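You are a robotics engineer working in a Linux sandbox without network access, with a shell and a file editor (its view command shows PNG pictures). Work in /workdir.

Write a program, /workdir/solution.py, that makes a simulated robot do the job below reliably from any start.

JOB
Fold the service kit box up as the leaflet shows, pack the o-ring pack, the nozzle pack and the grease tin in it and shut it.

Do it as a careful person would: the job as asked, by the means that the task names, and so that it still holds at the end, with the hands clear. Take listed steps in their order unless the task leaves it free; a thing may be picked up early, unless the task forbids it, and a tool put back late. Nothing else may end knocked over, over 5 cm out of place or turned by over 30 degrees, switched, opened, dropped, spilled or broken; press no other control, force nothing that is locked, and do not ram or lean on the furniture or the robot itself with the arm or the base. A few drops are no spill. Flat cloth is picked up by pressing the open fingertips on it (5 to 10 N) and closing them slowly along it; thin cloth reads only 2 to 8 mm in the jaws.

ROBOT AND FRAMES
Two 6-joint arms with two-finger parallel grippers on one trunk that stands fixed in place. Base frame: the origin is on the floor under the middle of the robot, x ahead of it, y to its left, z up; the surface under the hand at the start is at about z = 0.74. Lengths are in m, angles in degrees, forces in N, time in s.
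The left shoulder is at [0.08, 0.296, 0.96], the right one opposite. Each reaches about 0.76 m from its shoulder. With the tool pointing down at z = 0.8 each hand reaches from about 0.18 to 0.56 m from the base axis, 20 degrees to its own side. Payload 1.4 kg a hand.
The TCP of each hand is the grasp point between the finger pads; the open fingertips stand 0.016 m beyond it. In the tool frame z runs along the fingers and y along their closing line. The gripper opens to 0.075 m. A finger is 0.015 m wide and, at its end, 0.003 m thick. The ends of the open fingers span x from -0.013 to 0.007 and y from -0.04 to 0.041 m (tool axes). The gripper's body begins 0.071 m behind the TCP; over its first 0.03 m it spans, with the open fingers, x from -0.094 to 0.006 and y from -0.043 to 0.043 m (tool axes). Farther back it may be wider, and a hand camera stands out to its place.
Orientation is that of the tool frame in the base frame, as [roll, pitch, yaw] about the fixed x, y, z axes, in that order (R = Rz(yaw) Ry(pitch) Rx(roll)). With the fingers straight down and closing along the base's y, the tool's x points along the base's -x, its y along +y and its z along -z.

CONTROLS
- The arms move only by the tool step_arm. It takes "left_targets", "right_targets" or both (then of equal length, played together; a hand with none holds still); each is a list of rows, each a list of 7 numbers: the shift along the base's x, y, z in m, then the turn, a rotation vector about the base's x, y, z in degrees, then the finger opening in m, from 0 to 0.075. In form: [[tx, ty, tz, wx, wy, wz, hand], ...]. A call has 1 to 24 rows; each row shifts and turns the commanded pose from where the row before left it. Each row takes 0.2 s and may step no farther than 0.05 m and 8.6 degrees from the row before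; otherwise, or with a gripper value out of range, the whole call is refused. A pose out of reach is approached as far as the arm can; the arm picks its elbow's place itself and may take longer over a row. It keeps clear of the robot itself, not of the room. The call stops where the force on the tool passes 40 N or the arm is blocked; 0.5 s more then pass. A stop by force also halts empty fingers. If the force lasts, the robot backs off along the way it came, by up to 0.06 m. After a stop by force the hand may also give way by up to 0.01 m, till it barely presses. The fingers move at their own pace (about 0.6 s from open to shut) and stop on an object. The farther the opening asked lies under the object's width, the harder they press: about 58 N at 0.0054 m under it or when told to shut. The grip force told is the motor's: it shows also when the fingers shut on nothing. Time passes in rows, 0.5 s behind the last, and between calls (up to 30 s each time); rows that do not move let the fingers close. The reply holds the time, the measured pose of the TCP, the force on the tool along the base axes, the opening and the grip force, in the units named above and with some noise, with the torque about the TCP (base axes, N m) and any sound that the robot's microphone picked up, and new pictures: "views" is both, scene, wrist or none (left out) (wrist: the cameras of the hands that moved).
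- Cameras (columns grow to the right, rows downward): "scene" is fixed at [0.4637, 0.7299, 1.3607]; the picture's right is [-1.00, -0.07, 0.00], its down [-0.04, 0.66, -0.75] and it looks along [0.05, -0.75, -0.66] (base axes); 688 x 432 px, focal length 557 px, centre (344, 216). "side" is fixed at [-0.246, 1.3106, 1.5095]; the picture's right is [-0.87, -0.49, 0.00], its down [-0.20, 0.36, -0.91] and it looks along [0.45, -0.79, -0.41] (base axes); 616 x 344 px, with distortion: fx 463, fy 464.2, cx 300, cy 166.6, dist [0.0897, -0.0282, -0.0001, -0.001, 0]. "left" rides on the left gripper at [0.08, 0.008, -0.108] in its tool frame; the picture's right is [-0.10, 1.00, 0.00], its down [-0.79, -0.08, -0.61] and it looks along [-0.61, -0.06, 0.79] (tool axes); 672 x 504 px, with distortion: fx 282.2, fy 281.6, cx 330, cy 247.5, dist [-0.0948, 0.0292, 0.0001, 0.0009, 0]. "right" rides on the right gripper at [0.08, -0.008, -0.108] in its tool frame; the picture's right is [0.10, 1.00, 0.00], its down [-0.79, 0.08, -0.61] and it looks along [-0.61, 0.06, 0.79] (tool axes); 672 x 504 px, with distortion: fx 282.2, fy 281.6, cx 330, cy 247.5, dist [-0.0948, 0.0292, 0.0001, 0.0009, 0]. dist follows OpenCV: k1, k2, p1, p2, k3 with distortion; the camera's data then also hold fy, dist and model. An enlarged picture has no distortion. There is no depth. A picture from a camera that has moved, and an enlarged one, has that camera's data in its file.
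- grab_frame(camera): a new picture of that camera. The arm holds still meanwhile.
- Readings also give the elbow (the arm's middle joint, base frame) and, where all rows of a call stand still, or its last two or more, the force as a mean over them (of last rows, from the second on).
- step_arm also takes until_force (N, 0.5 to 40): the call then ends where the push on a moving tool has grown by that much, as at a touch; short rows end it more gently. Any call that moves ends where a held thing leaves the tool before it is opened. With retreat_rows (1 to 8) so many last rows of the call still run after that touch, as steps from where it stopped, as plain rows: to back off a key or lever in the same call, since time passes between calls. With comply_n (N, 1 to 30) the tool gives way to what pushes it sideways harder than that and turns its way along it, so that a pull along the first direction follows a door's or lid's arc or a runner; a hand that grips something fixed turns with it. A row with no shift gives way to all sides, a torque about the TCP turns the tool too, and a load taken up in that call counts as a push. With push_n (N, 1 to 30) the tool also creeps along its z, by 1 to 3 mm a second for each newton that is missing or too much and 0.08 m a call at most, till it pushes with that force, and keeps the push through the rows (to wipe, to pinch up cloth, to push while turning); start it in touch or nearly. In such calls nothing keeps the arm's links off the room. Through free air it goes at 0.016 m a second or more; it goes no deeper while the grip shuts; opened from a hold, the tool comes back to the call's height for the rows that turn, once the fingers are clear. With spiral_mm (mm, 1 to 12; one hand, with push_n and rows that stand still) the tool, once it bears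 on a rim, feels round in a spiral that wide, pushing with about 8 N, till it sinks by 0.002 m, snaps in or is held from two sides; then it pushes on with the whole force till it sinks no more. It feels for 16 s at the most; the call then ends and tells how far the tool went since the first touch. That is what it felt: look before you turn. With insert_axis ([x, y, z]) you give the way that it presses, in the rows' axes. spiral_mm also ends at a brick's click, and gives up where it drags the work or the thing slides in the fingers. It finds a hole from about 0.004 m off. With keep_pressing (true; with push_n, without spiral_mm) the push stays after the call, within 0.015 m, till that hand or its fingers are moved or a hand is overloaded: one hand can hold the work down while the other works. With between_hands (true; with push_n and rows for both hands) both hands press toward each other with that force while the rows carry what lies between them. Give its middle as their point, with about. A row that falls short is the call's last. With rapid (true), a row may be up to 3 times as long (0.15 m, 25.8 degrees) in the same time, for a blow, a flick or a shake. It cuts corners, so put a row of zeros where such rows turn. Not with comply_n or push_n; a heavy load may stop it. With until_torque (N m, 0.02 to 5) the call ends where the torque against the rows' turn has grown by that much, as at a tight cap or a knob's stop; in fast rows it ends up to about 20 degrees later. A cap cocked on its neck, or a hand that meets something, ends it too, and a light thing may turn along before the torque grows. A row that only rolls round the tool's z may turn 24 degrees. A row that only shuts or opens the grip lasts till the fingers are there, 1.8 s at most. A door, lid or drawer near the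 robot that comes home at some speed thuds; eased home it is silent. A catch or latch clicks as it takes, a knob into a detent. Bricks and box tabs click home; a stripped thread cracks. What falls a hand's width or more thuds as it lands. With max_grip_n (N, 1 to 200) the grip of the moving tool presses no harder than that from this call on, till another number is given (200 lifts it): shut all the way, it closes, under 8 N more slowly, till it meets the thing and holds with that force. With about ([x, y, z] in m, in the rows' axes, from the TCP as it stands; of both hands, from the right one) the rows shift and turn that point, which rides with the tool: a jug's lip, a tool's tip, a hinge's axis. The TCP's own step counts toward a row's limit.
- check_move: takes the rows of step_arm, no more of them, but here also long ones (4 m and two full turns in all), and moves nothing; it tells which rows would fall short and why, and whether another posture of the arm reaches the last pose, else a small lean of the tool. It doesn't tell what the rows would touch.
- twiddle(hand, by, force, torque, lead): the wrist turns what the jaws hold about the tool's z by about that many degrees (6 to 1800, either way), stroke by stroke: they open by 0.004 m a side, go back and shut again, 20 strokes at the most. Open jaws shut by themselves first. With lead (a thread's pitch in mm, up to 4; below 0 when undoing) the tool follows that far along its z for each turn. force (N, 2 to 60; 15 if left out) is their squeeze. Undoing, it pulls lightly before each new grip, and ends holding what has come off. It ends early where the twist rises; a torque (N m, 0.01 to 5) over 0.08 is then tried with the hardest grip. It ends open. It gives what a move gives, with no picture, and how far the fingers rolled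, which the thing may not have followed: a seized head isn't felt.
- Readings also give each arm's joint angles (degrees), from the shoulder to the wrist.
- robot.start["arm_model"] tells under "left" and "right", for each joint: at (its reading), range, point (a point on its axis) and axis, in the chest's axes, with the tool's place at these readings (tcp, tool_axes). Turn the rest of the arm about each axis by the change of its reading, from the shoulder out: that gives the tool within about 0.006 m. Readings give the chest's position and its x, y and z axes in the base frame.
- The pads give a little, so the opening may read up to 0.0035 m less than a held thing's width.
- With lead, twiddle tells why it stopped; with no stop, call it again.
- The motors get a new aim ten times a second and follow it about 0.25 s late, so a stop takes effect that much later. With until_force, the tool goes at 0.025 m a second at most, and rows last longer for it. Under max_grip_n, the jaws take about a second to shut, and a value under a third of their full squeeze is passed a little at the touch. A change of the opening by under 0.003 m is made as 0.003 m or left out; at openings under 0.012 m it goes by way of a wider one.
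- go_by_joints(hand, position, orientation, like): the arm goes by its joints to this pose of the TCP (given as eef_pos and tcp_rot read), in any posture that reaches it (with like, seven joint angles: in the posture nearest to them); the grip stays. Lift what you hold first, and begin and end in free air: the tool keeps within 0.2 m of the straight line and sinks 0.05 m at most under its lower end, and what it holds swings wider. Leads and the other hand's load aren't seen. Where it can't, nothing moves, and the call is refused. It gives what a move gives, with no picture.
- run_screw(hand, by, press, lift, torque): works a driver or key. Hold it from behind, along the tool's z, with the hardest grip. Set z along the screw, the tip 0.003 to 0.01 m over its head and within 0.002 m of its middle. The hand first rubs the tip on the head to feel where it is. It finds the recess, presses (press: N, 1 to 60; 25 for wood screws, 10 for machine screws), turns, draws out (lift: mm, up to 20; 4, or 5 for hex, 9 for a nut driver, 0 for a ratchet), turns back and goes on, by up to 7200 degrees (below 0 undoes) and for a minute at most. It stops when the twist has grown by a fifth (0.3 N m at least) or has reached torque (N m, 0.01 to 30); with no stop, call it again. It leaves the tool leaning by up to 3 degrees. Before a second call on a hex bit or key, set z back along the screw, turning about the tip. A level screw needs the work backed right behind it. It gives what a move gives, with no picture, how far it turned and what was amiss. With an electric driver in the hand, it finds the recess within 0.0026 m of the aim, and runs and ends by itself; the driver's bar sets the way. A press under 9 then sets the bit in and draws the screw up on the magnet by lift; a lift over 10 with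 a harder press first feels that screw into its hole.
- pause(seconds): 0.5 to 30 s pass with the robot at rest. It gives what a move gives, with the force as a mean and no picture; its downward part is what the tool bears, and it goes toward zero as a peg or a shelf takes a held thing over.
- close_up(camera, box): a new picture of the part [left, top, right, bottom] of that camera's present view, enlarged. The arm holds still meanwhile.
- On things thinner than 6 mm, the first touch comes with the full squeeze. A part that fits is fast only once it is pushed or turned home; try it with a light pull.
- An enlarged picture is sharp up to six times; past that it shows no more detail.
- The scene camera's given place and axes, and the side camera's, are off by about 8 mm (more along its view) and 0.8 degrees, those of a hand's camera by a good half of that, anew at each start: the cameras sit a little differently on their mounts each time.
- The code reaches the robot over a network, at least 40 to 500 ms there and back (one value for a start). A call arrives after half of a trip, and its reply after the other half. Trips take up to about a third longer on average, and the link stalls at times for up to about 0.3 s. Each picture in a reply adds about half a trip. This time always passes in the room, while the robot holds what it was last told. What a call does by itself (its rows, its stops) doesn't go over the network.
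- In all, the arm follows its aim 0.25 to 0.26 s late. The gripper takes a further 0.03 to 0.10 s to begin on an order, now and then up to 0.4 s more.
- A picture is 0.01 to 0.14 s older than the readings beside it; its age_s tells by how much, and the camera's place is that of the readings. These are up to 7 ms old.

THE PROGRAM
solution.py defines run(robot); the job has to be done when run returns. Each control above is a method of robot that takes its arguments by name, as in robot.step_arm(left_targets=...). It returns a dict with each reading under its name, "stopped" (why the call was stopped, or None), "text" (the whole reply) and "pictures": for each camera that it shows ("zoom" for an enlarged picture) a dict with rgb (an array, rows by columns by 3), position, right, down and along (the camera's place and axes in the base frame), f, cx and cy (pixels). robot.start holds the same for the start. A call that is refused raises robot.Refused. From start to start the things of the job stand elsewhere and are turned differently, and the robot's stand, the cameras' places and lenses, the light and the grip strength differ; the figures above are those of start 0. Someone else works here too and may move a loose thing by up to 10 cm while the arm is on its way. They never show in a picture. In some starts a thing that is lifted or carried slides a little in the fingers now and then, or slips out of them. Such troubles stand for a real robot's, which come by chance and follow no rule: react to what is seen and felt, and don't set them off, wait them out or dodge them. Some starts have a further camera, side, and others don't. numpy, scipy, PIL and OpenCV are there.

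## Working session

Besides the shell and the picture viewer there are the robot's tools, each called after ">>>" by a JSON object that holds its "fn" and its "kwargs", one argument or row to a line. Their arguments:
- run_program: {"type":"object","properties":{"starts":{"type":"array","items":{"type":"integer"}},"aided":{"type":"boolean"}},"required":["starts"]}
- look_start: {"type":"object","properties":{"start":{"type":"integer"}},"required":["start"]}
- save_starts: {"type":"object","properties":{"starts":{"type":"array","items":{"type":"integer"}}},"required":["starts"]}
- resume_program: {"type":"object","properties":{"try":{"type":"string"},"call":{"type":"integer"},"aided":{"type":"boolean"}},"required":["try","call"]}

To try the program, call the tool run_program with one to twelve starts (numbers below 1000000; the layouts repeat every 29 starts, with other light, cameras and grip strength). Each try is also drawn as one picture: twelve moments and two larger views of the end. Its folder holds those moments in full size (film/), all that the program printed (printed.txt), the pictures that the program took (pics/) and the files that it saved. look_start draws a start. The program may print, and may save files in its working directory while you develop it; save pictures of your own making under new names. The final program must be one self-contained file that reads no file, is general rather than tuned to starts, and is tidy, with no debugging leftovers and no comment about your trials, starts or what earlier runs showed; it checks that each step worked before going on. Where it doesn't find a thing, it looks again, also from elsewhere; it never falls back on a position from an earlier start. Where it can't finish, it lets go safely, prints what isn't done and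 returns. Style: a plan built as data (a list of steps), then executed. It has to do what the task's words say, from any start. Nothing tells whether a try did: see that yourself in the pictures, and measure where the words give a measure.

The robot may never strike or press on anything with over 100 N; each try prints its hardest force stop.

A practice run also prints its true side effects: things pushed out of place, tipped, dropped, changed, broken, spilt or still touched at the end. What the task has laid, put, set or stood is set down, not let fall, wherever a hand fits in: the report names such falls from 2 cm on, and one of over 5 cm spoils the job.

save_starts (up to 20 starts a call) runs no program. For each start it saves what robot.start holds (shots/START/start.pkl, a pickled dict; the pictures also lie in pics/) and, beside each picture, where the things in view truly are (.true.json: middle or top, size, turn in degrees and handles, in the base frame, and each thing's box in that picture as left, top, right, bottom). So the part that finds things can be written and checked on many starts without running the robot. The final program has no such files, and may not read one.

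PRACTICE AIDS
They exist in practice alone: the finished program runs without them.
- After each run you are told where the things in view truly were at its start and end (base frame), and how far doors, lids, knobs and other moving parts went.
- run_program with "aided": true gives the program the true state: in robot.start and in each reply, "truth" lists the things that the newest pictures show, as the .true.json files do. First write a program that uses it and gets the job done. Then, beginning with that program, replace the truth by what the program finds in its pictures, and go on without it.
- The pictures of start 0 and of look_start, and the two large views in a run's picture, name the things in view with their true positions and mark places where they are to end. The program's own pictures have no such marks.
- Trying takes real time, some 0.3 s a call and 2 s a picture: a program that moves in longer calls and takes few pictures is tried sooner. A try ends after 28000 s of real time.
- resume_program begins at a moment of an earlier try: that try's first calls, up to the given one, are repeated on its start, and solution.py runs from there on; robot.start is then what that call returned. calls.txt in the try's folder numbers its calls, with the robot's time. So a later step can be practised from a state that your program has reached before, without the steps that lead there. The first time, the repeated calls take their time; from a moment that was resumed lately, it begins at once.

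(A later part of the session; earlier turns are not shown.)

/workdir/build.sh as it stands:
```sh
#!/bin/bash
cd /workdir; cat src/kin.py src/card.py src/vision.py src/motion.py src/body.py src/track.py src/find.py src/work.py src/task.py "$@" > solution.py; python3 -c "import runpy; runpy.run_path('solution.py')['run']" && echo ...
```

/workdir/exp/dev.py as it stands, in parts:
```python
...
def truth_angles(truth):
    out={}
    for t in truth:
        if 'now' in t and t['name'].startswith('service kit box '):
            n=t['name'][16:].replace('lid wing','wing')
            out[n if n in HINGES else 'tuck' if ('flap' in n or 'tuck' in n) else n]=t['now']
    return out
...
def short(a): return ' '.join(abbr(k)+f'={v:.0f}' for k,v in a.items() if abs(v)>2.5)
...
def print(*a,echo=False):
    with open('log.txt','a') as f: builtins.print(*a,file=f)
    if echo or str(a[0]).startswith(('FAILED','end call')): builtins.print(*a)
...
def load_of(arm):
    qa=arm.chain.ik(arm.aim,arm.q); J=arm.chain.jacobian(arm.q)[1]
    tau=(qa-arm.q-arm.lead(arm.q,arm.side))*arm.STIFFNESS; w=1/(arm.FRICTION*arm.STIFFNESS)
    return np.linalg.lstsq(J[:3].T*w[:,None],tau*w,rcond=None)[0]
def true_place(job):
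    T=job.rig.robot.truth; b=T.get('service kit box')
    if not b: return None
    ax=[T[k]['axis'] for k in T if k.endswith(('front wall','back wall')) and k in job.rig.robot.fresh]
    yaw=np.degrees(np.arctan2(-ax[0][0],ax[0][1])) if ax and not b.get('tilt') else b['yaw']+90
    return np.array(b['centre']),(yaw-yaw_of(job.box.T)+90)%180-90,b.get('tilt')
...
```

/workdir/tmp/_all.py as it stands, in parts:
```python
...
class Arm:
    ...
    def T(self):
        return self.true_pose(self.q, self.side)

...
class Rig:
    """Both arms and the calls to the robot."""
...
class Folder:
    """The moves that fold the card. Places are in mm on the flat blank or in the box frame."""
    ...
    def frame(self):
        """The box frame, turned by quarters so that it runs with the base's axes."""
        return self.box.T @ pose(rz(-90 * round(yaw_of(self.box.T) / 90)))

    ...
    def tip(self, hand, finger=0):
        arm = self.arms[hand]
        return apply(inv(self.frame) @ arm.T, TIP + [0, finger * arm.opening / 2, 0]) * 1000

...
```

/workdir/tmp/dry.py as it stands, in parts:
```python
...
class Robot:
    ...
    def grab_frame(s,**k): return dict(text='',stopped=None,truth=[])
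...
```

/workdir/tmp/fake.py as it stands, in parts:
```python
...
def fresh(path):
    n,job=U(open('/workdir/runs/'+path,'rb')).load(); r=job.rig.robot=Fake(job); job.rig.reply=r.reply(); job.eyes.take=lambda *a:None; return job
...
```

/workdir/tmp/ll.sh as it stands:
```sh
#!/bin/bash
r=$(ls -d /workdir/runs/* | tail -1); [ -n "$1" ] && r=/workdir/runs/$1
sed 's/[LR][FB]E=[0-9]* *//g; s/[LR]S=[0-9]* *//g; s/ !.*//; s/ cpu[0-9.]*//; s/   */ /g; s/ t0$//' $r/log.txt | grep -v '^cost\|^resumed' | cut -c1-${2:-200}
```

```bash
cd /workdir; cat > exp/x8.py <<'E'
UNTIL=None
_mv=Rig.move; ON=[None]
def mv(rig,paths,*a,**k):
    _mv(rig,paths,*a,**k)
    job=ON[0]
    if job:
        r=rig.robot; r.fresh={}; r.grab_frame(camera='scene'); p=true_place(job); ta=truth_angles(r.fresh.values())
        print(r.n,' '.join(f'{h[0]}{job.tip(h,h=="right").round()}F{(job.frame[:3,:3].T@load_of(job.arms[h])).round()}' for h in paths),short({k:v for k,v in ta.items() if k in('lid','tuck','back wall')}),f'b{((p[0]-job.box.T[:3,3])*1000).round()} {p[1]:.0f} t{p[2]}' if p else '')
Rig.move=mv
_shut=Folder.shut
def shut(job):
    ON[0]=job
    try: _shut(job)
    finally: ON[0]=None
    raise SystemExit
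Folder.shut=shut
_run=run
def run(robot):
    try: _run(robot)
    except SystemExit: pass
E
./build.sh exp/dev.py exp/x8.py
```

```text
built
```

>>> {"fn": "resume_program", "kwargs": {
  "try": "078_start10",
  "call": 745,
  "aided": true
}}

```text
start 10: the program ran to its end; ended at 1489 s after 100 calls; force stops 0; side effects: kit mailer lid is still touched; picture: runs/079_start10/film.png
truly, at the start (base frame, m): service kit box middle [0.311, 0.046, 0.741], turned -85.0 degrees; o-ring pack middle [0.32, 0.302, 0.749], turned 101.0 degrees; service kit box inside top [0.313, 0.046, 0.743], turned -85.0 degrees; nozzle pack middle [0.584, -0.092, 0.749], turned -125.0 degrees; grease tin middle [0.448, -0.156, 0.749], turned -160.0 degrees; adjusting knob middle [0.405, -0.47, 0.853], turned -90.0 degrees; service kit box left back ear middle [0.392, 0.163, 0.741], turned to 0.0 degrees (shut 90.0, open 0.0); service kit box left side middle [0.301, 0.155, 0.741], turned to 0.0 degrees (shut 90.0, open 0.0); service kit box left lid wing middle [0.483, 0.161, 0.741], turned to 0.0 degrees (shut 90.0, open 0.0); service kit box left front ear middle [0.207, 0.146, 0.741], turned to -0.0 degrees (shut 90.0, open 0.0); service kit box back wall middle [0.403, 0.054, 0.741], turned to -0.0 degrees (shut 90.0, open 0.0); scrap dish middle [0.285, -0.62, 0.752], turned -90.0 degrees; service kit box lid middle [0.489, 0.062, 0.741], turned to -0.0 degrees (shut 90.0, open 0.0); new piston middle [0.445, -0.605, 0.79], turned -90.0 degrees; service kit box front wall middle [0.22, 0.037, 0.741], turned to -0.0 degrees (shut 90.0, open 0.0); service kit box wall top middle [0.194, 0.035, 0.741], turned to -0.0 degrees (shut 90.0, open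 0.0)
truly, at the end (base frame, m): service kit box middle [0.358, 0.07, 0.741], turned 169.0 degrees; o-ring pack middle [0.394, 0.093, 0.752], turned 169.0 degrees; service kit box inside top [0.358, 0.068, 0.743], turned 169.0 degrees; nozzle pack middle [0.378, 0.04, 0.752], turned 169.0 degrees; grease tin middle [0.313, 0.083, 0.752], turned -169.0 degrees; service kit box lid flap middle [0.371, 0.14, 0.797], turned to 47.7 degrees (shut 90.0, open 0.0); service kit box wall top middle [0.37, 0.135, 0.787], turned to 88.0 degrees (shut 90.0, open 0.0); service kit box lid middle [0.357, 0.064, 0.798], turned to 80.1 degrees (shut 90.0, open 0.0); service kit box inner wall middle [0.37, 0.131, 0.765], turned to 91.1 degrees (shut 90.0, open 0.0); service kit box front wall middle [0.371, 0.138, 0.764], turned to 89.3 degrees (shut 90.0, open 0.0); service kit box back wall middle [0.345, 0.002, 0.764], turned to 90.0 degrees (shut 90.0, open 0.0); service kit box right front ear middle [0.313, 0.145, 0.764], turned to 89.6 degrees (shut 90.0, open 0.0); service kit box left back ear middle [0.406, -0.006, 0.764], turned to 90.9 degrees (shut 90.0, open 0.0); service kit box right back ear middle [0.286, 0.017, 0.764], turned to 90.1 degrees (shut 90.0, open 0.0); service kit box left lid wing middle [0.439, 0.054, 0.781], turned to 87.5 degrees (shut 90.0, open 0.0); service kit box right lid wing middle [0.277, 0.085, 0.781], turned to 88.3 degrees (shut 90.0, open 0.0)
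truly, parts that move: service kit box left back ear turns from 90 (shut) to 0 (open) degrees: 0 at the start, 0 to 91.6 on the way, 90.9 at the end; service kit box left side turns from 90 (shut) to 0 (open) degrees: 0 at the start, 0 to 89.1 on the way, 89.1 at the end; service kit box left lid wing turns from 90 (shut) to 0 (open) degrees: 0 at the start, 0 to 87.6 on the way, 87.5 at the end; service kit box left front ear turns from 90 (shut) to 0 (open) degrees: -0 at the start, -0 to -0 on the way, -0 at the end; service kit box back wall turns from 90 (shut) to 0 (open) degrees: -0 at the start, -0 to 90.7 on the way, 90 at the end; service kit box lid turns from 90 (shut) to 0 (open) degrees: -0 at the start, -1.3 to 85.8 on the way, 80.1 at the end; service kit box front wall turns from 90 (shut) to 0 (open) degrees: -0 at the start, -0 to 90.7 on the way, 89.3 at the end; service kit box wall top turns from 90 (shut) to 0 (open) degrees: -0 at the start, -0 to 89.5 on the way, 88 at the end
resumed 078_start10/ck_22.pkl
```

```bash
cd /workdir/tmp; ./ll.sh | sed 's/\. / /g; s/\.\]/]/g; s/\[ /[/g'
```

```text
[22] shut the box call 745 real0
747 l[4 69 74]F[1 -2 -0] T=59 BW=29 b[-6 -10 1] -2
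749 l[2 68 58]F[0 -2 -1] T=59 BW=29 b[-6 -10 1] -2
751 l[4 68 58]F[0 -2 -1] T=59 BW=29 b[-6 -10 1] -2
753 l[4 68 59]F[0 -2 -1] T=59 BW=29 b[-6 -10 1] -2
755 l[4 68 59]F[0 -2 -1] T=59 BW=29 b[-6 -10 1] -2
757 l[4 68 59]F[0 -2 -1] T=59 BW=29 b[-6 -10 1] -2
759 l[-1 71 45]F[1 -5 -14] T=59 BW=29 b[-6 -11 1] -2
761 r[-24 -244 130]F[1 1 -0] T=59 b[-6 -11 1] -2
763 r[-26 -242 56]F[0 0 -1] T=59 b[-6 -11 1] -2
765 r[-0 -176 53]F[-0 -1 2] T=59 BW=31 b[-6 -11 1] -2
767 r[-4 -70 123]F[0 1 -0] L=6 BW=79 T=59 b[-6 5 1] -4
769 r[-1 -40 127]F[-1 0 -1] L=9 BW=90 T=59 b[-6 6 1] -5
771 r[1 -43 119]F[-0 1 -1] L=8 BW=90 T=59 b[-6 6 1] -5
773 r[4 -20 116]F[-0 2 -3] L=20 BW=91 T=59 b[-7 8 7] -5 t5
775 r[1 -23 105]F[-0 1 -1] L=26 BW=91 T=59 b[-9 9 1] -6
777 r[-0 -12 98]F[-0 1 -1] L=36 BW=91 T=59 b[-9 9 1] -6
779 r[1 -2 90]F[-0 1 -2] L=48 BW=91 T=59 b[-9 10 1] -6
781 r[1 -2 90]F[-0 1 -2] L=48 BW=91 T=59 b[-9 10 1] -6
783 r[2 -3 90]F[-0 1 -2] L=48 BW=90 T=59 b[-9 10 1] -6
785 r[-9 -10 58]F[-1 -1 -4] BW=90 T=59 L=76 b[-11 7 1] -6
787 l[5 86 54]F[0 -5 -2] T=62 BW=87 L=83 b[-11 7 1] -6
789 l[6 82 53]F[2 -12 -8] T=61 BW=86 L=84 b[-11 5 1] -7
791 l[9 77 53]F[1 -14 -8] T=61 BW=87 L=83 b[-9 0 1] -9
793 l[10 77 53]F[1 -14 -8] T=61 BW=87 L=83 b[-9 0 1] -9
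795 l[10 74 53]F[1 -18 -10] T=60 BW=87 L=84 b[-9 -2 1] -9
797 l[11 74 53]F[1 -17 -10] T=60 BW=87 L=84 b[-9 -3 1] -9
799 l[11 74 52]F[1 -17 -10] T=60 BW=87 L=84 b[-9 -3 1] -9
801 l[14 68 52]F[0 -18 -10] T=63 BW=90 L=81 b[-7 -9 1] -11
803 l[14 67 52]F[0 -18 -9] T=63 BW=90 L=81 b[-8 -9 1] -11
805 l[14 67 52]F[-0 -18 -9] T=63 BW=90 L=81 b[-8 -10 1] -11
807 l[6 50 76]F[-1 -2 0] r[-8 -10 57]F[-1 2 -9] T=54 BW=90 L=77 b[-7 3 1] -13
809 l[5 50 76]F[-1 -2 0] T=54 BW=90 L=77 b[-7 3 1] -13
811 l[1 51 77]F[-1 -1 0] T=54 BW=90 L=76 b[-7 3 1] -13
813 l[-1 53 76]F[-1 -1 0] T=54 BW=90 L=76 b[-7 3 1] -13
815 l[3 51 67]F[-0 -1 1] r[-8 -1 51]F[-0 0 -6] BW=91 T=38 L=85 b[-7 12 1] -12
817 l[2 51 67]F[-0 -1 1] BW=91 T=38 L=85 b[-7 12 1] -12
819 l[2 52 68]F[-1 -0 1] BW=91 T=38 L=85 b[-7 12 1] -12
821 l[-0 53 67]F[-1 0 1] BW=91 T=38 L=85 b[-7 12 1] -12
823 l[1 51 59]F[-0 -1 1] r[-3 3 55]F[-1 2 -10] BW=90 T=44 L=84 b[-7 12 1] -12
825 l[1 51 59]F[-0 -2 1] BW=90 T=44 L=84 b[-7 12 1] -12
827 l[2 52 61]F[-0 -1 0] BW=90 T=49 L=83 b[-7 12 1] -12
829 l[2 52 61]F[-0 0 -0] BW=90 T=49 L=83 b[-7 12 1] -12
831 l[2 51 61]F[0 -4 -2] r[-1 9 51]F[-0 1 -8] BW=91 L=85 T=35 b[-6 17 1] -12
833 l[2 51 61]F[0 -4 -2] BW=91 L=85 T=35 b[-6 18 1] -12
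835 l[2 52 61]F[0 -3 -4] BW=91 L=85 T=35 b[-6 18 1] -12
837 l[2 53 60]F[0 -3 -4] BW=91 L=85 T=35 b[-6 18 1] -12
839 r[1 23 51]F[-0 0 -11] L=86 BW=91 T=34 b[-4 31 1] -12
841 l[9 91 68]F[-0 -2 1] T=32 BW=91 L=86 b[-4 31 1] -12
843 r[1 24 52]F[0 0 -10] T=31 BW=91 L=86 b[-4 32 1] -12
845 r[2 27 72]F[0 -0 0] T=48 L=80 BW=90 b[-4 32 1] -12
```

```bash
cd /workdir; ls; wc -l src/*.py; cat build.sh; ls runs | tail -20
```

```text
__pycache__
build.sh
exp
pics
runs
shots
solution.py
src
start0
tmp
   50 src/body.py
   77 src/card.py
  198 src/find.py
  130 src/kin.py
  278 src/motion.py
  399 src/task.py
  279 src/track.py
   57 src/vision.py
  494 src/work.py
 1962 total
#!/bin/bash
cd /workdir; cat src/kin.py src/card.py src/vision.py src/motion.py src/body.py src/track.py src/find.py src/work.py src/task.py "$@" > solution.py; python3 -c "import runpy; runpy.run_path('solution.py')['run']" && echo built
068_start12
068_start13
068_start14
068_start17
068_start19
068_start2
068_start5
068_start7
068_start8
069_start17
070_start17
071_start17
072_start17
073_start17
074_start17
075_start17
076_start17
077_start10
078_start10
079_start10
```

```bash
cd /workdir; cat src/work.py
```

```text
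# ---------------------------------------------------------------- folding

ENDS = {"front": -1, "back": 1}


class Folder:
    """The moves that fold the card. Places are in mm on the flat blank or in the box frame."""

    def __init__(self, rig, box):
        self.rig, self.arms, self.box = rig, rig.arms, box
        self.latched = ()

    @property
    def frame(self):
        """The box frame, turned by quarters so that it runs with the base's axes."""
        return self.box.T @ pose(rz(-90 * round(yaw_of(self.box.T) / 90)))

    def way(self, R, point, opening, finger=0, push=(0, 0, 0), frame=None):
        """Waypoint with one fingertip (finger = 1 or -1 along the tool's y) or their middle at a point."""
        frame = self.frame if frame is None else frame
        tip = TIP + [0, finger * opening / 2, 0]
        return Way(frame @ pose(R, np.divide(point, 1000) - R @ tip), opening, self.frame[:3, :3] @ push)

    def tip(self, hand, finger=0):
        arm = self.arms[hand]
        return apply(inv(self.frame) @ arm.T, TIP + [0, finger * arm.opening / 2, 0]) * 1000

    def wait(self, seconds):
        self.rig.take(self.rig.robot.pause(seconds=seconds))

    def rise(self, hand, height):
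        """Waypoints that take a hand straight up till its fingertips are that high above the table."""
        arm = self.arms[hand]
        here = Way(arm.T, arm.grip)
        return [here, here.moved(UP * max(TABLE + height - apply(arm.T, TIP)[2], 0))]

    def approach(self, hand, way, height=.075, within=.0012):
        """Go over the box to a waypoint, and down to it."""
        above = way.moved(UP * max(TABLE + height - apply(way.T, TIP)[2], 0))
        self.rig.go(hand, *self.rise(hand, height), above, speed=.2)
        self.rig.reach(hand, way, speed=.08, within=within)

    def park(self, *hands):
        """Take hands up and aside to where their cameras see the box, with the fingers shut."""
        hands = [hand for hand in hands if np.linalg.norm(difference(self.arms[hand].T, PARK[hand])) > .02]
        if hands:
            over = {hand: self.rise(hand, .11) for hand in hands}
            self.rig.move({hand: [*over[hand], Way(PARK[hand], 0.)] for hand in hands}, .2)
        for hand in hands:
            if not self.arms[hand].aim_known:
                self.rig.reset(hand, Way(PARK[hand]).moved(np.array([.01, 0, -.015])).T)
                self.rig.go(hand, Way(PARK[hand], 0.))

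    def hold(self, hand, x, y, lean=30, force=18, opening=.07):
        """Pin the card to the table with both fingertips, one behind the other."""
        R = leaning(-SIGN[hand] * lean, 0, -SIGN[hand] * 90)
        touch = 3 + 6.5 * sind(lean)
        self.approach(hand, self.way(R, (x, y, touch + 9), opening), within=.002)
        self.rig.go(hand, self.way(R, (x, y, touch - 2), opening), self.way(R, (x, y, touch), opening, push=-force * UP), speed=.02)

    def pin(self, hand, x, y, lean=25, force=18, top=3):
        """Pin the card to the table with the shut fingers."""
        R = leaning(-SIGN[hand] * lean, 5)
        self.approach(hand, self.way(R, (x, y, top + 10), 0.), within=.002)
        self.rig.go(hand, self.way(R, (x, y, top - 1), 0.),
                    self.way(R, (x, y, top + 1), 0., push=force * np.array([0, -.18 * SIGN[hand], -1])), speed=.02)

    def carry(self, hand, target, lift=.006):
        """Take the box, which this hand grips, to another place on the table."""
        arm, middle = self.arms[hand], pose(None, (.058, 0, 0))
        grip = inv(self.box.T @ middle) @ arm.T
        d = difference(self.box.T @ middle, target @ middle)
        ways = [Way(shifted(self.box.T @ middle, d * t) @ grip, arm.grip) for t in np.linspace(0, 1, 10)]
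        self.rig.go(hand, *[way.moved(UP * lift) for way in ways], speed=.08)
        self.rig.follow(hand, [ways[-1].moved(UP * lift)], within=.003, most=(3, 3, 2))
        self.rig.go(hand, ways[-1], speed=.04)
        self.box.T = arm.T @ inv(middle @ grip)
        self.box.T = pose(rz(yaw_of(self.box.T)), (*self.box.T[:2, 3], TABLE))

    def let_go(self, hand):
        self.rig.go(hand, *self.rise(hand, apply(self.arms[hand].T, TIP)[2] - TABLE + .018), speed=.04)

    # The sides. A flap that lies flat gives a finger no way under it. So it is pinned, and the
    # rest of the blank is tilted about its crease, after which it stands up a little.

    def lift_edge(self, hand, hinge, span):
        """Lift an edge on this hand's side with a fingertip, about a crease that is pinned.

        Each lift leaves the edge a little higher, so that the finger has a better hold for the next.
        """
        s = SIGN[hand]

        def on_edge(angle, push, out=0, up=0):
            R = leaning(s * (.52 * angle - 10), .25 * angle)
            point = (0, s * (hinge + span * cosd(angle) + out), span * sind(angle) + up)
            return self.way(R, point, .036, s, (0, -s * push * cosd(angle), -push * sind(angle) - 2 * (angle + up == 0)))

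        for top, seconds in ((15, .5), (28, .5), (50, 8)):
            self.approach(hand, on_edge(0, 0, 5, 8), .03 if top > 15 else .075)
            self.rig.go(hand, on_edge(0, 0, 5, .1), on_edge(0, 0, 5), on_edge(0, 1), on_edge(0, 6.5), speed=.02)
            self.rig.go(hand, *[on_edge(a, 6.5) for a in np.linspace(0, top, 11)[1:]], speed=.07)
            self.wait(seconds)
            self.rig.go(hand, *[on_edge(a, 4) for a in np.linspace(top, 15, 8)], on_edge(10, 0), on_edge(10, 0, 15, 1), speed=.07)

    def flap_frame(self, hand, flap, angles, still="floor"):
        """Frame on a flap's crease that runs with the base's axes if the flap lies flat on this hand's side."""
        point, axis = hinge_line(flap)
        x = SIGN[hand] * axis
        return self.box.bent(angles, still).frames()[flap] @ pose(np.c_[x, np.cross(UP, x), UP], point)

    def on_flap(self, hand, flap, angles, radius, pitch=0, opening=0., press=0, still="floor", along=0, push=(0, 0, 0)):
        """Waypoint in line with a flap, the card being bent to these angles."""
        s = SIGN[hand]
        return self.way(leaning(-s * 90, pitch), (along, s * radius, 0), opening, 0, push - press * UP,
                        self.flap_frame(hand, flap, angles, still))

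    def on_side(self, hand, *args, **more):
        return self.on_flap(hand, hand + " side", *args, **more)

    def swing_side(self, hand, end, radius, pitch=0, press=0):
        start = self.box.angles[hand + " side"]
        angles = np.linspace(start, end, int(abs(end - start) / 9) + 2)[1:]
        self.rig.go(hand, *[self.on_side(hand, {hand + " side": a}, radius, pitch, 0., press) for a in angles], speed=.08)
        self.box.angles[hand + " side"] = end

    def take_flap(self, hand, flap, width, crease):
        """Slide a finger under a flap that stands up a little on a crease, and grip it."""
        s, opening = SIGN[hand], .014
        slope = max(38, self.box.angles[crease])
        R = leaning(s * (slope - 90))
        edge = apply(inv(self.frame) @ self.flap_frame(hand, flap, {}), (0, s * width / 1000, 0)) * 1000 - [0, 0, 1.5]
        depth = min((edge[2] + 1.5 - 4) / sind(slope) + 2, 20)
        under = edge + R[:, 2] * depth
        under[2] = max(under[2] - 2, 4)
        self.approach(hand, self.way(R, (0, edge[1] + s * 8, under[2]), opening, s))
        self.rig.go(hand, self.way(R, under, opening, s), speed=.02)
        self.rig.go(hand, self.on_flap(hand, flap, {crease: slope}, width - depth, 0, opening), speed=.03)
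        self.rig.grip(hand, 0.)
        self.box.angles[crease] = slope
        return width - depth

    def take_side(self, hand):
        """Grip a side, and raise it if it hardly stands up. Tells how far from its crease it is held."""
        side = hand + " side"
        if self.box.angles[side] > 35:
            self.approach(hand, self.on_side(hand, {}, 60, 0, .026), within=.003)
            self.rig.reach(hand, self.on_side(hand, {}, 20, 0, .026), speed=.05)
            self.rig.grip(hand, 0.)
            return 20
        radius = self.take_flap(hand, side, 45.3, side)
        self.swing_side(hand, 105, radius, 0, 2)
        self.swing_side(hand, 50, radius)
        return radius

    def lift_right_side(self):
        self.hold("right", 0, -112, 20)
        self.lift_edge("left", -86.5, 218.3)
        self.let_go("right")
        self.box.angles["right side"] = 10

    def lift_left_side(self):
        radius = self.take_side("right")
        self.swing_side("right", 50, radius)
        self.hold("left", 0, 112, 20)
        self.tilt_by_side("right", radius)
        self.box.angles["left side"] = 12
        self.park("left")
        self.set_side("right")

    def stand_side(self, hand):
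        self.take_side(hand)
        self.set_side(hand)

    def tilt_by_side(self, hand, radius):
        """Tilt the blank by the side that this hand grips, while the other side is pinned."""
        far = OTHER[hand] + " side"
        up = [self.on_side(hand, {far: a, hand + " side": 50 - .4 * a}, radius, 0, still=far) for a in range(0, 57, 7)]
        self.rig.go(hand, *up[1:], speed=.08)
        self.wait(8)
        self.rig.go(hand, *up[:1:-1], speed=.08)
        self.let_go(OTHER[hand])
        self.rig.go(hand, up[0], speed=.08)

    def set_side(self, hand):
        """Bend a raised side well over, so that it springs back to upright."""
        radius, pitch = 22, 33
        self.rig.grip(hand, .016)
        self.rig.reach(hand, self.on_side(hand, {}, radius, pitch, .016))
        self.rig.grip(hand, 0.)
        self.swing_side(hand, 141, radius, pitch, 3)
        self.wait(20)
        self.swing_side(hand, 83, radius, pitch)
        self.rig.grip(hand, .02)
        self.rig.go(hand, self.on_side(hand, {}, 60, pitch, .02))

    # The ears. A fresh crease is stiffer than the side's folded one, so it is first bent in the
    # grip; then the ear is swept round and pinched toward the side.

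    def crease_ear(self, hand, end):
        s, e, ear = SIGN[hand], ENDS[end], f"{hand} {end} ear"

        def on_ear(angle, side, opening=0., height=26):
            frame = self.box.bent({ear: angle, hand + " side": side}).frames()[ear]
            return self.way(leaning(-s * 90, 13 * e), (e * 98, s * (86.5 + height), 1.5), opening, frame=frame)

        angle, side = self.box.angles[ear], self.box.angles[hand + " side"]
        self.approach(hand, on_ear(angle, side, .024), within=.002)
        self.rig.grip(hand, 0.)
        self.rig.go(hand, *[on_ear(a, 88) for a in np.linspace(angle, 68, 8)[1:]], on_ear(55, 88), on_ear(42, 86), speed=.08)
        self.rig.grip(hand, .02)
        self.box.angles[ear] = 32

    def set_ear(self, hand, end, over):
        s, e, ear = SIGN[hand], ENDS[end], f"{hand} {end} ear"
        hinge = np.array([e * 65.7, s * 86.5])
        finger = np.array([(x, -s * y, z - 16) for z, flare, thick in FINGER_SECTIONS for x in (flare, 6.5) for y in (0, thick)])
        finger = np.vstack([np.linspace(a, b, 8) for a, b in zip(finger, finger[4:])])

        def behind(angle, push=0, clear=0):
            def by(angles, values):
                return np.interp(angle, angles, values)

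            R = leaning(0, 12 if e > 0 else by((50, 100), (-13, 0)))
            along, ahead = np.array([e * cosd(angle), -s * sind(angle)]), np.array([-e * sind(angle), -s * cosd(angle)])
            corners = finger @ R.T
            front = (corners[corners[:, 2] < 16, :2] @ ahead).max()
            point = hinge + along * by((90, 130), (40, 33 + 3 * e)) - ahead * (1.5 + front + clear)
            gap = by((70, 105), (104, 88.5)) - s * point[1]
            return self.way(R, (*point, 27), gap / 1000, -s, (*ahead * push * by((40, 70, 100, 130), (0, 1, 1, 0)), 0))

        angle = self.box.angles[ear]
        self.approach(hand, behind(angle, clear=12), within=.002)
        self.rig.go(hand, *[behind(a, 1) for a in np.linspace(angle, over, 13)], speed=.04)
        self.wait(15)
        self.rig.go(hand, *[behind(a) for a in np.linspace(over, 78, 9)[1:]], speed=.05)
        self.box.angles[ear] = 92

    def fold_ear(self, hand, end):
        angle = self.box.angles[f"{hand} {end} ear"]
        self.hold(OTHER[hand], 60 if end == "front" else -12, -55 * SIGN[hand], opening=.06)
        if angle < 22:
            self.crease_ear(hand, end)
        self.set_ear(hand, end, 155 if angle < 55 else 165)
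        self.rig.go(hand, *self.rise(hand, .1))
        self.let_go(OTHER[hand])

    # The front, with the box turned so that it lies to the left.

    def turn_box(self, target):
        """Carry the box by its left side, which gives, so that the floor stays a little behind."""
        radius = self.take_side("left")
        self.swing_side("left", 100, radius)
        self.carry("left", target @ pose(None, (0, .013, 0)))
        self.rig.grip("left", .026)
        self.box.T = target
        self.box.angles["left side"] = 84

    def lift_front(self):
        self.pin("right", 0, 0, 35)
        self.lift_edge("left", 69.1, 94.7)
        self.box.angles["front wall"] = 13

    def roll_front(self, over=112):
        """Raise the front wall, grip its flap right down to the upper crease and bend that."""
        self.pin("right", 0, -25, 35)
        radius = self.take_flap("left", "inner wall", 42.9, "front wall")
        angles = np.linspace(self.box.angles["front wall"], 85, 7)[1:]
        self.rig.go("left", *[self.on_flap("left", "inner wall", {"front wall": a}, radius, 0, 0., 1) for a in angles], speed=.06)

        def on_top(angle, press=0, opening=0.):
            return self.on_flap("left", "wall top", {"front wall": max(85 - angle, 3), "wall top": angle}, 2.5, 0, opening, press)

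        self.rig.grip("left", .014)
        self.rig.reach("left", on_top(0, 0, .014), speed=.04)
        self.rig.grip("left", 0.)
        self.rig.go("left", *[on_top(a, min(a / 4, 5)) for a in np.linspace(0, 82, 11)[1:]], speed=.05)
        self.park("right")
        self.rig.go("left", *[on_top(a, 5) for a in np.linspace(82, over, 6)[1:]], speed=.05)
        self.wait(15)
        self.rig.go("left", *[on_top(a, 2) for a in np.linspace(over, 70, 7)[1:]], speed=.06)
        self.rig.grip("left", .03)
        self.rig.go("left", *self.rise("left", .09))
        self.box.angles |= {"front wall": 12, "wall top": 62}

    def lock_front(self):
        """Fold the inner wall down over the ears and work its tabs into the floor's slots till both click."""
        clicks, self.latched = self.rig.clicks, ()
        self.pin("right", 0, -25, 35)
        self.raise_front()
        self.rig.go("left", self.over_front(48), speed=.03)
        self.rig.follow("left", [self.over_front(a) for a in (55, 70, 85, 95, 105, 115, 130, 145, 158)], .03)
        self.rig.grip("left", .026)
        self.rig.go("left", self.way(leaning(), (0, 71, 14), .026, 1), speed=.02)
        for presses in range(1, 6):
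            self.press_front()
            if presses > 1 and self.rig.clicks >= clicks + 2:
                break
        self.rig.grip("left", .03)
        self.box.angles |= {"front wall": 89, "wall top": 87, "inner wall": 93}
        self.latched = ("wall top", "inner wall") if self.rig.clicks >= clicks + 2 else ()

    def press_front(self):
        """Pinch the double wall, bear down on it, and ease the pinch till the fingers wipe down it."""
        self.rig.grip("left", 0., max_grip_n=200)
        self.rig.go("left", self.way(leaning(), (0, 65.6, 12), 0., 0, -12 * UP), speed=.03)
        for force in (15, 8, 4):
            self.rig.grip("left", 0., max_grip_n=force)
        self.rig.go("left", Way(self.arms["left"].T, 0.))
        self.rig.grip("left", .018, max_grip_n=200)
        self.rig.reach("left", self.way(leaning(), (0, 65.6, 16), .018), speed=.02)

    def behind_front(self, angle, push=0, out=0):
        """The outer finger under or behind the front wall, the inner one high over the flap."""
        R = leaning(np.interp(angle, (40, 85), (-40, -50)))
        along, outward = np.array([0, cosd(angle), sind(angle)]), np.array([0, sind(angle), -cosd(angle)])
        face = np.array([0, 69.1, 1.5]) + 1.5 * outward
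        corner = face + 47 * along
        point = face + 39 * along if angle > 50 else corner + R[:, 2] * min(10.5, (corner[2] - 4) / sind(50))
        return self.way(R, point + [0, out, 0], OPEN, 1, -push * outward)

    def raise_front(self):
        """Wedge the outer finger under the front wall and push it upright."""
        angle = self.box.angles["front wall"]
        self.approach("left", self.behind_front(angle, out=12))
        self.rig.go("left", *[self.behind_front(a, min(3.5, (a - angle) / 6)) for a in np.linspace(angle, 88, 13)], speed=.05)

    def over_front(self, angle, front=89):
        """The outer finger behind the upright front wall, the inner one on the inner wall."""
        top = min(angle, 90)
        frames = self.box.bent({"front wall": front, "wall top": top, "inner wall": angle - top}).frames()
        inner = apply(inv(self.frame) @ frames["inner wall"], (-.152, 0, 0)) * 1000
        height = min(inner[2], 40)
        across = np.array([0, 70.6 + height * cosd(front), height]) - inner
        R = leaning(np.degrees(np.arctan2(across[2], across[1])))
        push = 0, np.interp(angle, (60, 95), (-3.5, -.5)), -np.interp(angle, (60, 90, 105, 180), (0, 4, 8, 6))
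        return self.way(R, inner, np.linalg.norm(across) / 1000, -1, push)

    # The lid, which lies to the right.

    def on_front(self, opening=0., tip=0):
        """Waypoint astride the finished front wall, the box being tipped over its foot."""
        return self.way(leaning(), (0, 65.6, 24), opening, 0, -4 * UP * (tip < 0), self.tipping(tip) @ self.frame)

    def grip_front(self):
        self.approach("left", self.on_front(.035))
        self.rig.grip("left", 0.)

    def steady_tray(self):
        """Grip the front wall and lean on it a little, so that the grip does not tip the lid up."""
        self.grip_front()
        self.rig.go("left", self.on_front(tip=-2), speed=.02)

    def release_tray(self):
        self.rig.go("left", self.on_front(), speed=.02)
        self.rig.grip("left", .035)

    def pinch(self, hand):
        self.rig.grip(hand, 0.)
        if self.arms[hand].opening < .0008:
            raise Trouble(f"the {hand} hand has missed the card")

    def shift_tray(self, target):
        self.grip_front()
        self.carry("left", target, .003)
        self.rig.grip("left", .035)

    def tipping(self, angle):
        return turn_about(self.box.at(-70.6, 0, 0), -self.box.T[:3, 1], np.radians(angle))

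    def on_wing(self, side, angle, back, opening=0., out=0, tip=0, push=0):
        """Waypoint that takes a wing by its end, the fingers pointing along its crease."""
        s, wing = SIGN[side], side + " wing"
        frames = self.box.bent({wing: angle, "back wall": back}).frames()
        R = rz(s * 10) @ np.array([[0, 0, -1], [-s, 0, 0], [0, s, 0]])
        way = self.way(R, (209 + out, s * 110, 1.5), opening, frame=self.tipping(tip) @ frames[wing])
        way.push = push * frames["lid"][:3, :3] @ (1, 0, 1)
        return way

    def take_wing(self, side, angle, tip=0):
        back, now = self.box.angles["back wall"], self.box.angles[side + " wing"]
        lag = apply(self.on_wing(side, now, back, tip=tip).T, TIP) - apply(self.on_wing(side, angle, back, tip=tip).T, TIP)
        self.approach("right", self.on_wing(side, angle + 14, back, .065, 42, tip).moved(lag), .12, .004)
        self.rig.reach("right", self.on_wing(side, angle, back, .065, 0, tip).moved(lag), within=.002)
        self.pinch("right")

    def raise_back(self):
        """Tip the box till a finger fits under a wing, and hold the lid up while the box goes down."""
        self.rig.go("left", *[self.on_front(tip=a) for a in (7, 14, 20)])
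        self.take_wing("left", 18, 20)
        steps = np.linspace(0, 1, 9)[1:]
        self.rig.move({"left": [self.on_front(tip=20 - 20 * t) for t in steps],
                       "right": [self.on_wing("left", 18, 32 * t, tip=20 - 20 * t, push=2) for t in steps]})
        self.box.angles["back wall"] = 32

    def set_wing(self, side, start, high, over=150):
        """Twist the gripped wing well over, while the back wall goes up to high."""
        back = self.box.angles["back wall"]
        angles = np.linspace(start, over, 14)
        self.rig.go("right", *[self.on_wing(side, a, np.interp(a, (start, 90, over), (back, 48, high)), push=2.5) for a in angles])
        self.wait(15)
        self.rig.go("right", *[self.on_wing(side, a, b) for a, b in np.linspace((over, high), (88, 35), 7)[1:]])
        self.rig.grip("right", .03)
        self.rig.go("right", self.on_wing(side, 88, 35, .03, 85))
        self.box.angles |= {side + " wing": 88, "back wall": 33}

    def fold_wing(self, side):
        """The left hand holds the tray while the right one bends a wing."""
        start, high = (18, 76) if side == "left" else (27, 68)
        start = max(start, self.box.angles[side + " wing"])
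        self.steady_tray()
        if self.box.angles["back wall"] < 20:
            self.raise_back()
        else:
            self.take_wing(side, start)
        self.set_wing(side, start, high)
        self.release_tray()

    def bend_tuck(self, over=105):
        """Take the tuck and lower the lid under it, which bends its crease."""
        back = self.box.angles["back wall"]

        def on_tuck(angle, opening=0., radius=20):
            angles = {"tuck": angle, "back wall": np.interp(angle, (0, 30, over), (back, back - 5, 22))}
            return self.on_flap("right", "tuck", angles, radius, 27, opening)

        angle = self.box.angles["tuck"]
        self.steady_tray()
        self.approach("right", on_tuck(angle, .06, 55), .12, .004)
        self.rig.reach("right", on_tuck(angle, .06), within=.002)
        self.pinch("right")
        self.rig.go("right", *[on_tuck(a) for a in np.linspace(angle, over, 10)[1:]])
        self.wait(10)
        self.rig.go("right", *[self.on_flap("right", "tuck", {"tuck": a, "back wall": b}, 20, 27)
                               for a, b in np.linspace((over, 22), (60, back), 6)[1:]])
        self.rig.grip("right", .03)
        self.box.angles["tuck"] = 60
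        self.rig.go("right", self.on_flap("right", "tuck", {}, 55, 27, .03))
        self.release_tray()

    def on_lid(self, lid, back=90, push=0, clear=6, press=0):
        """The inner fingertip on the outside of the lid, the outer one over its crease."""
        F = inv(self.frame) @ self.box.bent({"lid": lid, "back wall": back}).frames()["lid"]
        R = leaning(min(np.interp(back, (35, 60), (76, 68)), 180 - lid - back - clear), np.interp(back, (40, 75), (26, 5)))
        force = push * (F[:3, 2] + .3 * F[:3, 0] * (lid > 0)) + press * np.array([0, .25, -1])
        return self.way(R, apply(F, (.19, 0, 0)) * 1000, np.interp(back, (35, 70), (.03, .071)), 1, force)

    def lower_lid(self):
        """Push the back wall upright and the lid down till its wings are in, and hold it there."""
        lid, back = self.box.angles["lid"], self.box.angles["back wall"]
        start = self.on_lid(lid, back - 5)
        behind = tool_at(rx(-35) @ start.T[:3, :3], apply(start.T, TIP) - .055 * start.T[:3, 2] - (0, .022, 0))
        self.approach("right", Way(behind, start.opening), .12, .004)
        self.rig.go("right", start, self.on_lid(lid, back))
        self.rig.go("right", *[self.on_lid(lid, b, 1.7) for b in np.linspace(back, 90, 8)[1:]], speed=.08)
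        for a in [a for a in (20, 38, 48) if a > lid] + [58]:
            self.rig.follow("right", [self.on_lid(a, 90, 2.8)], .05, .003, (3, 3, 3))
        self.rig.go("right", self.on_lid(60, 90, 2, 0), self.on_lid(60, 90, 0, -2, 15), speed=.03)
        self.box.angles |= {"lid": 60, "back wall": 90}

    def on_tuck(self, angle, lid, radius, out=0):
        """The left hand's shut fingers on the outside of the tuck. Their push leans the back wall back."""
        give = np.interp(angle, (75, 104), (0, 3))
        F = inv(self.frame) @ self.box.bent({"tuck": angle, "lid": lid + give, "back wall": 90 - give}).frames()["tuck"]
        point = apply(F, np.array([242.6 + radius, 0, -1 - out]) / 1000) * 1000
        push = .11 * max(angle - self.box.angles["tuck"], 0) * unit((0, -69.1, 30) - point)
        return self.way(leaning(-45, 5), point, 0., 0, push)

    def lid_angle(self):
        """How far the lid is down from upright, by the right hand's inner finger on it."""
        _, y, z = self.tip("right", 1)
        return np.degrees(np.arctan2(y + 69.1, z - 46.4)) + 1.5

    def tuck_in(self):
        """Push the tuck inward while the lid goes down, till it is behind the front wall."""
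        angle, lid, here = self.box.angles["tuck"], self.lid_angle(), Way(self.arms["left"].T, 0.)
        self.rig.go("left", here, here.moved(-.04 * here.T[:3, 2]), self.on_tuck(angle, lid, 22, 25), self.on_tuck(angle, lid, 22, 5))
        self.rig.follow("left", [self.on_tuck(a, lid + 1, 22) for a in np.linspace(angle, 98, 4)[1:]], .03, .002, (3, 5, 2))
        for lid, radius in ((66, 23), (70, 24), (74, 24), (78, 19)):
            self.rig.move({"left": [self.on_tuck(102, lid, radius)], "right": [self.on_lid(lid, 90, 0, -2, 15)]}, .03)
            self.rig.follow("left", [self.on_tuck(102, lid, radius)], .03, .002, (3, 5, 2))
        self.rig.go("right", *[self.on_lid(a, 90, 0, -1, 15) for a in (81, 84)], speed=.04)
        if self.lid_angle() < 79:
            raise Trouble("the tuck does not go in behind the front wall")
        self.rig.go("left", Way(self.arms["left"].T, 0.), self.on_tuck(90, 74, 22, 30))
        self.rig.go("right", self.on_lid(90, 90, 0, 0, 12), self.on_lid(90, 90, 0, 5, 10), speed=.04)
        self.let_go("right")
        self.box.angles |= {"lid": 93, "back wall": 89, "tuck": 86}

    def shut(self):
        self.pin("left", 0, 66, 50, 15, 48)
        self.lower_lid()
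        self.tuck_in()
```

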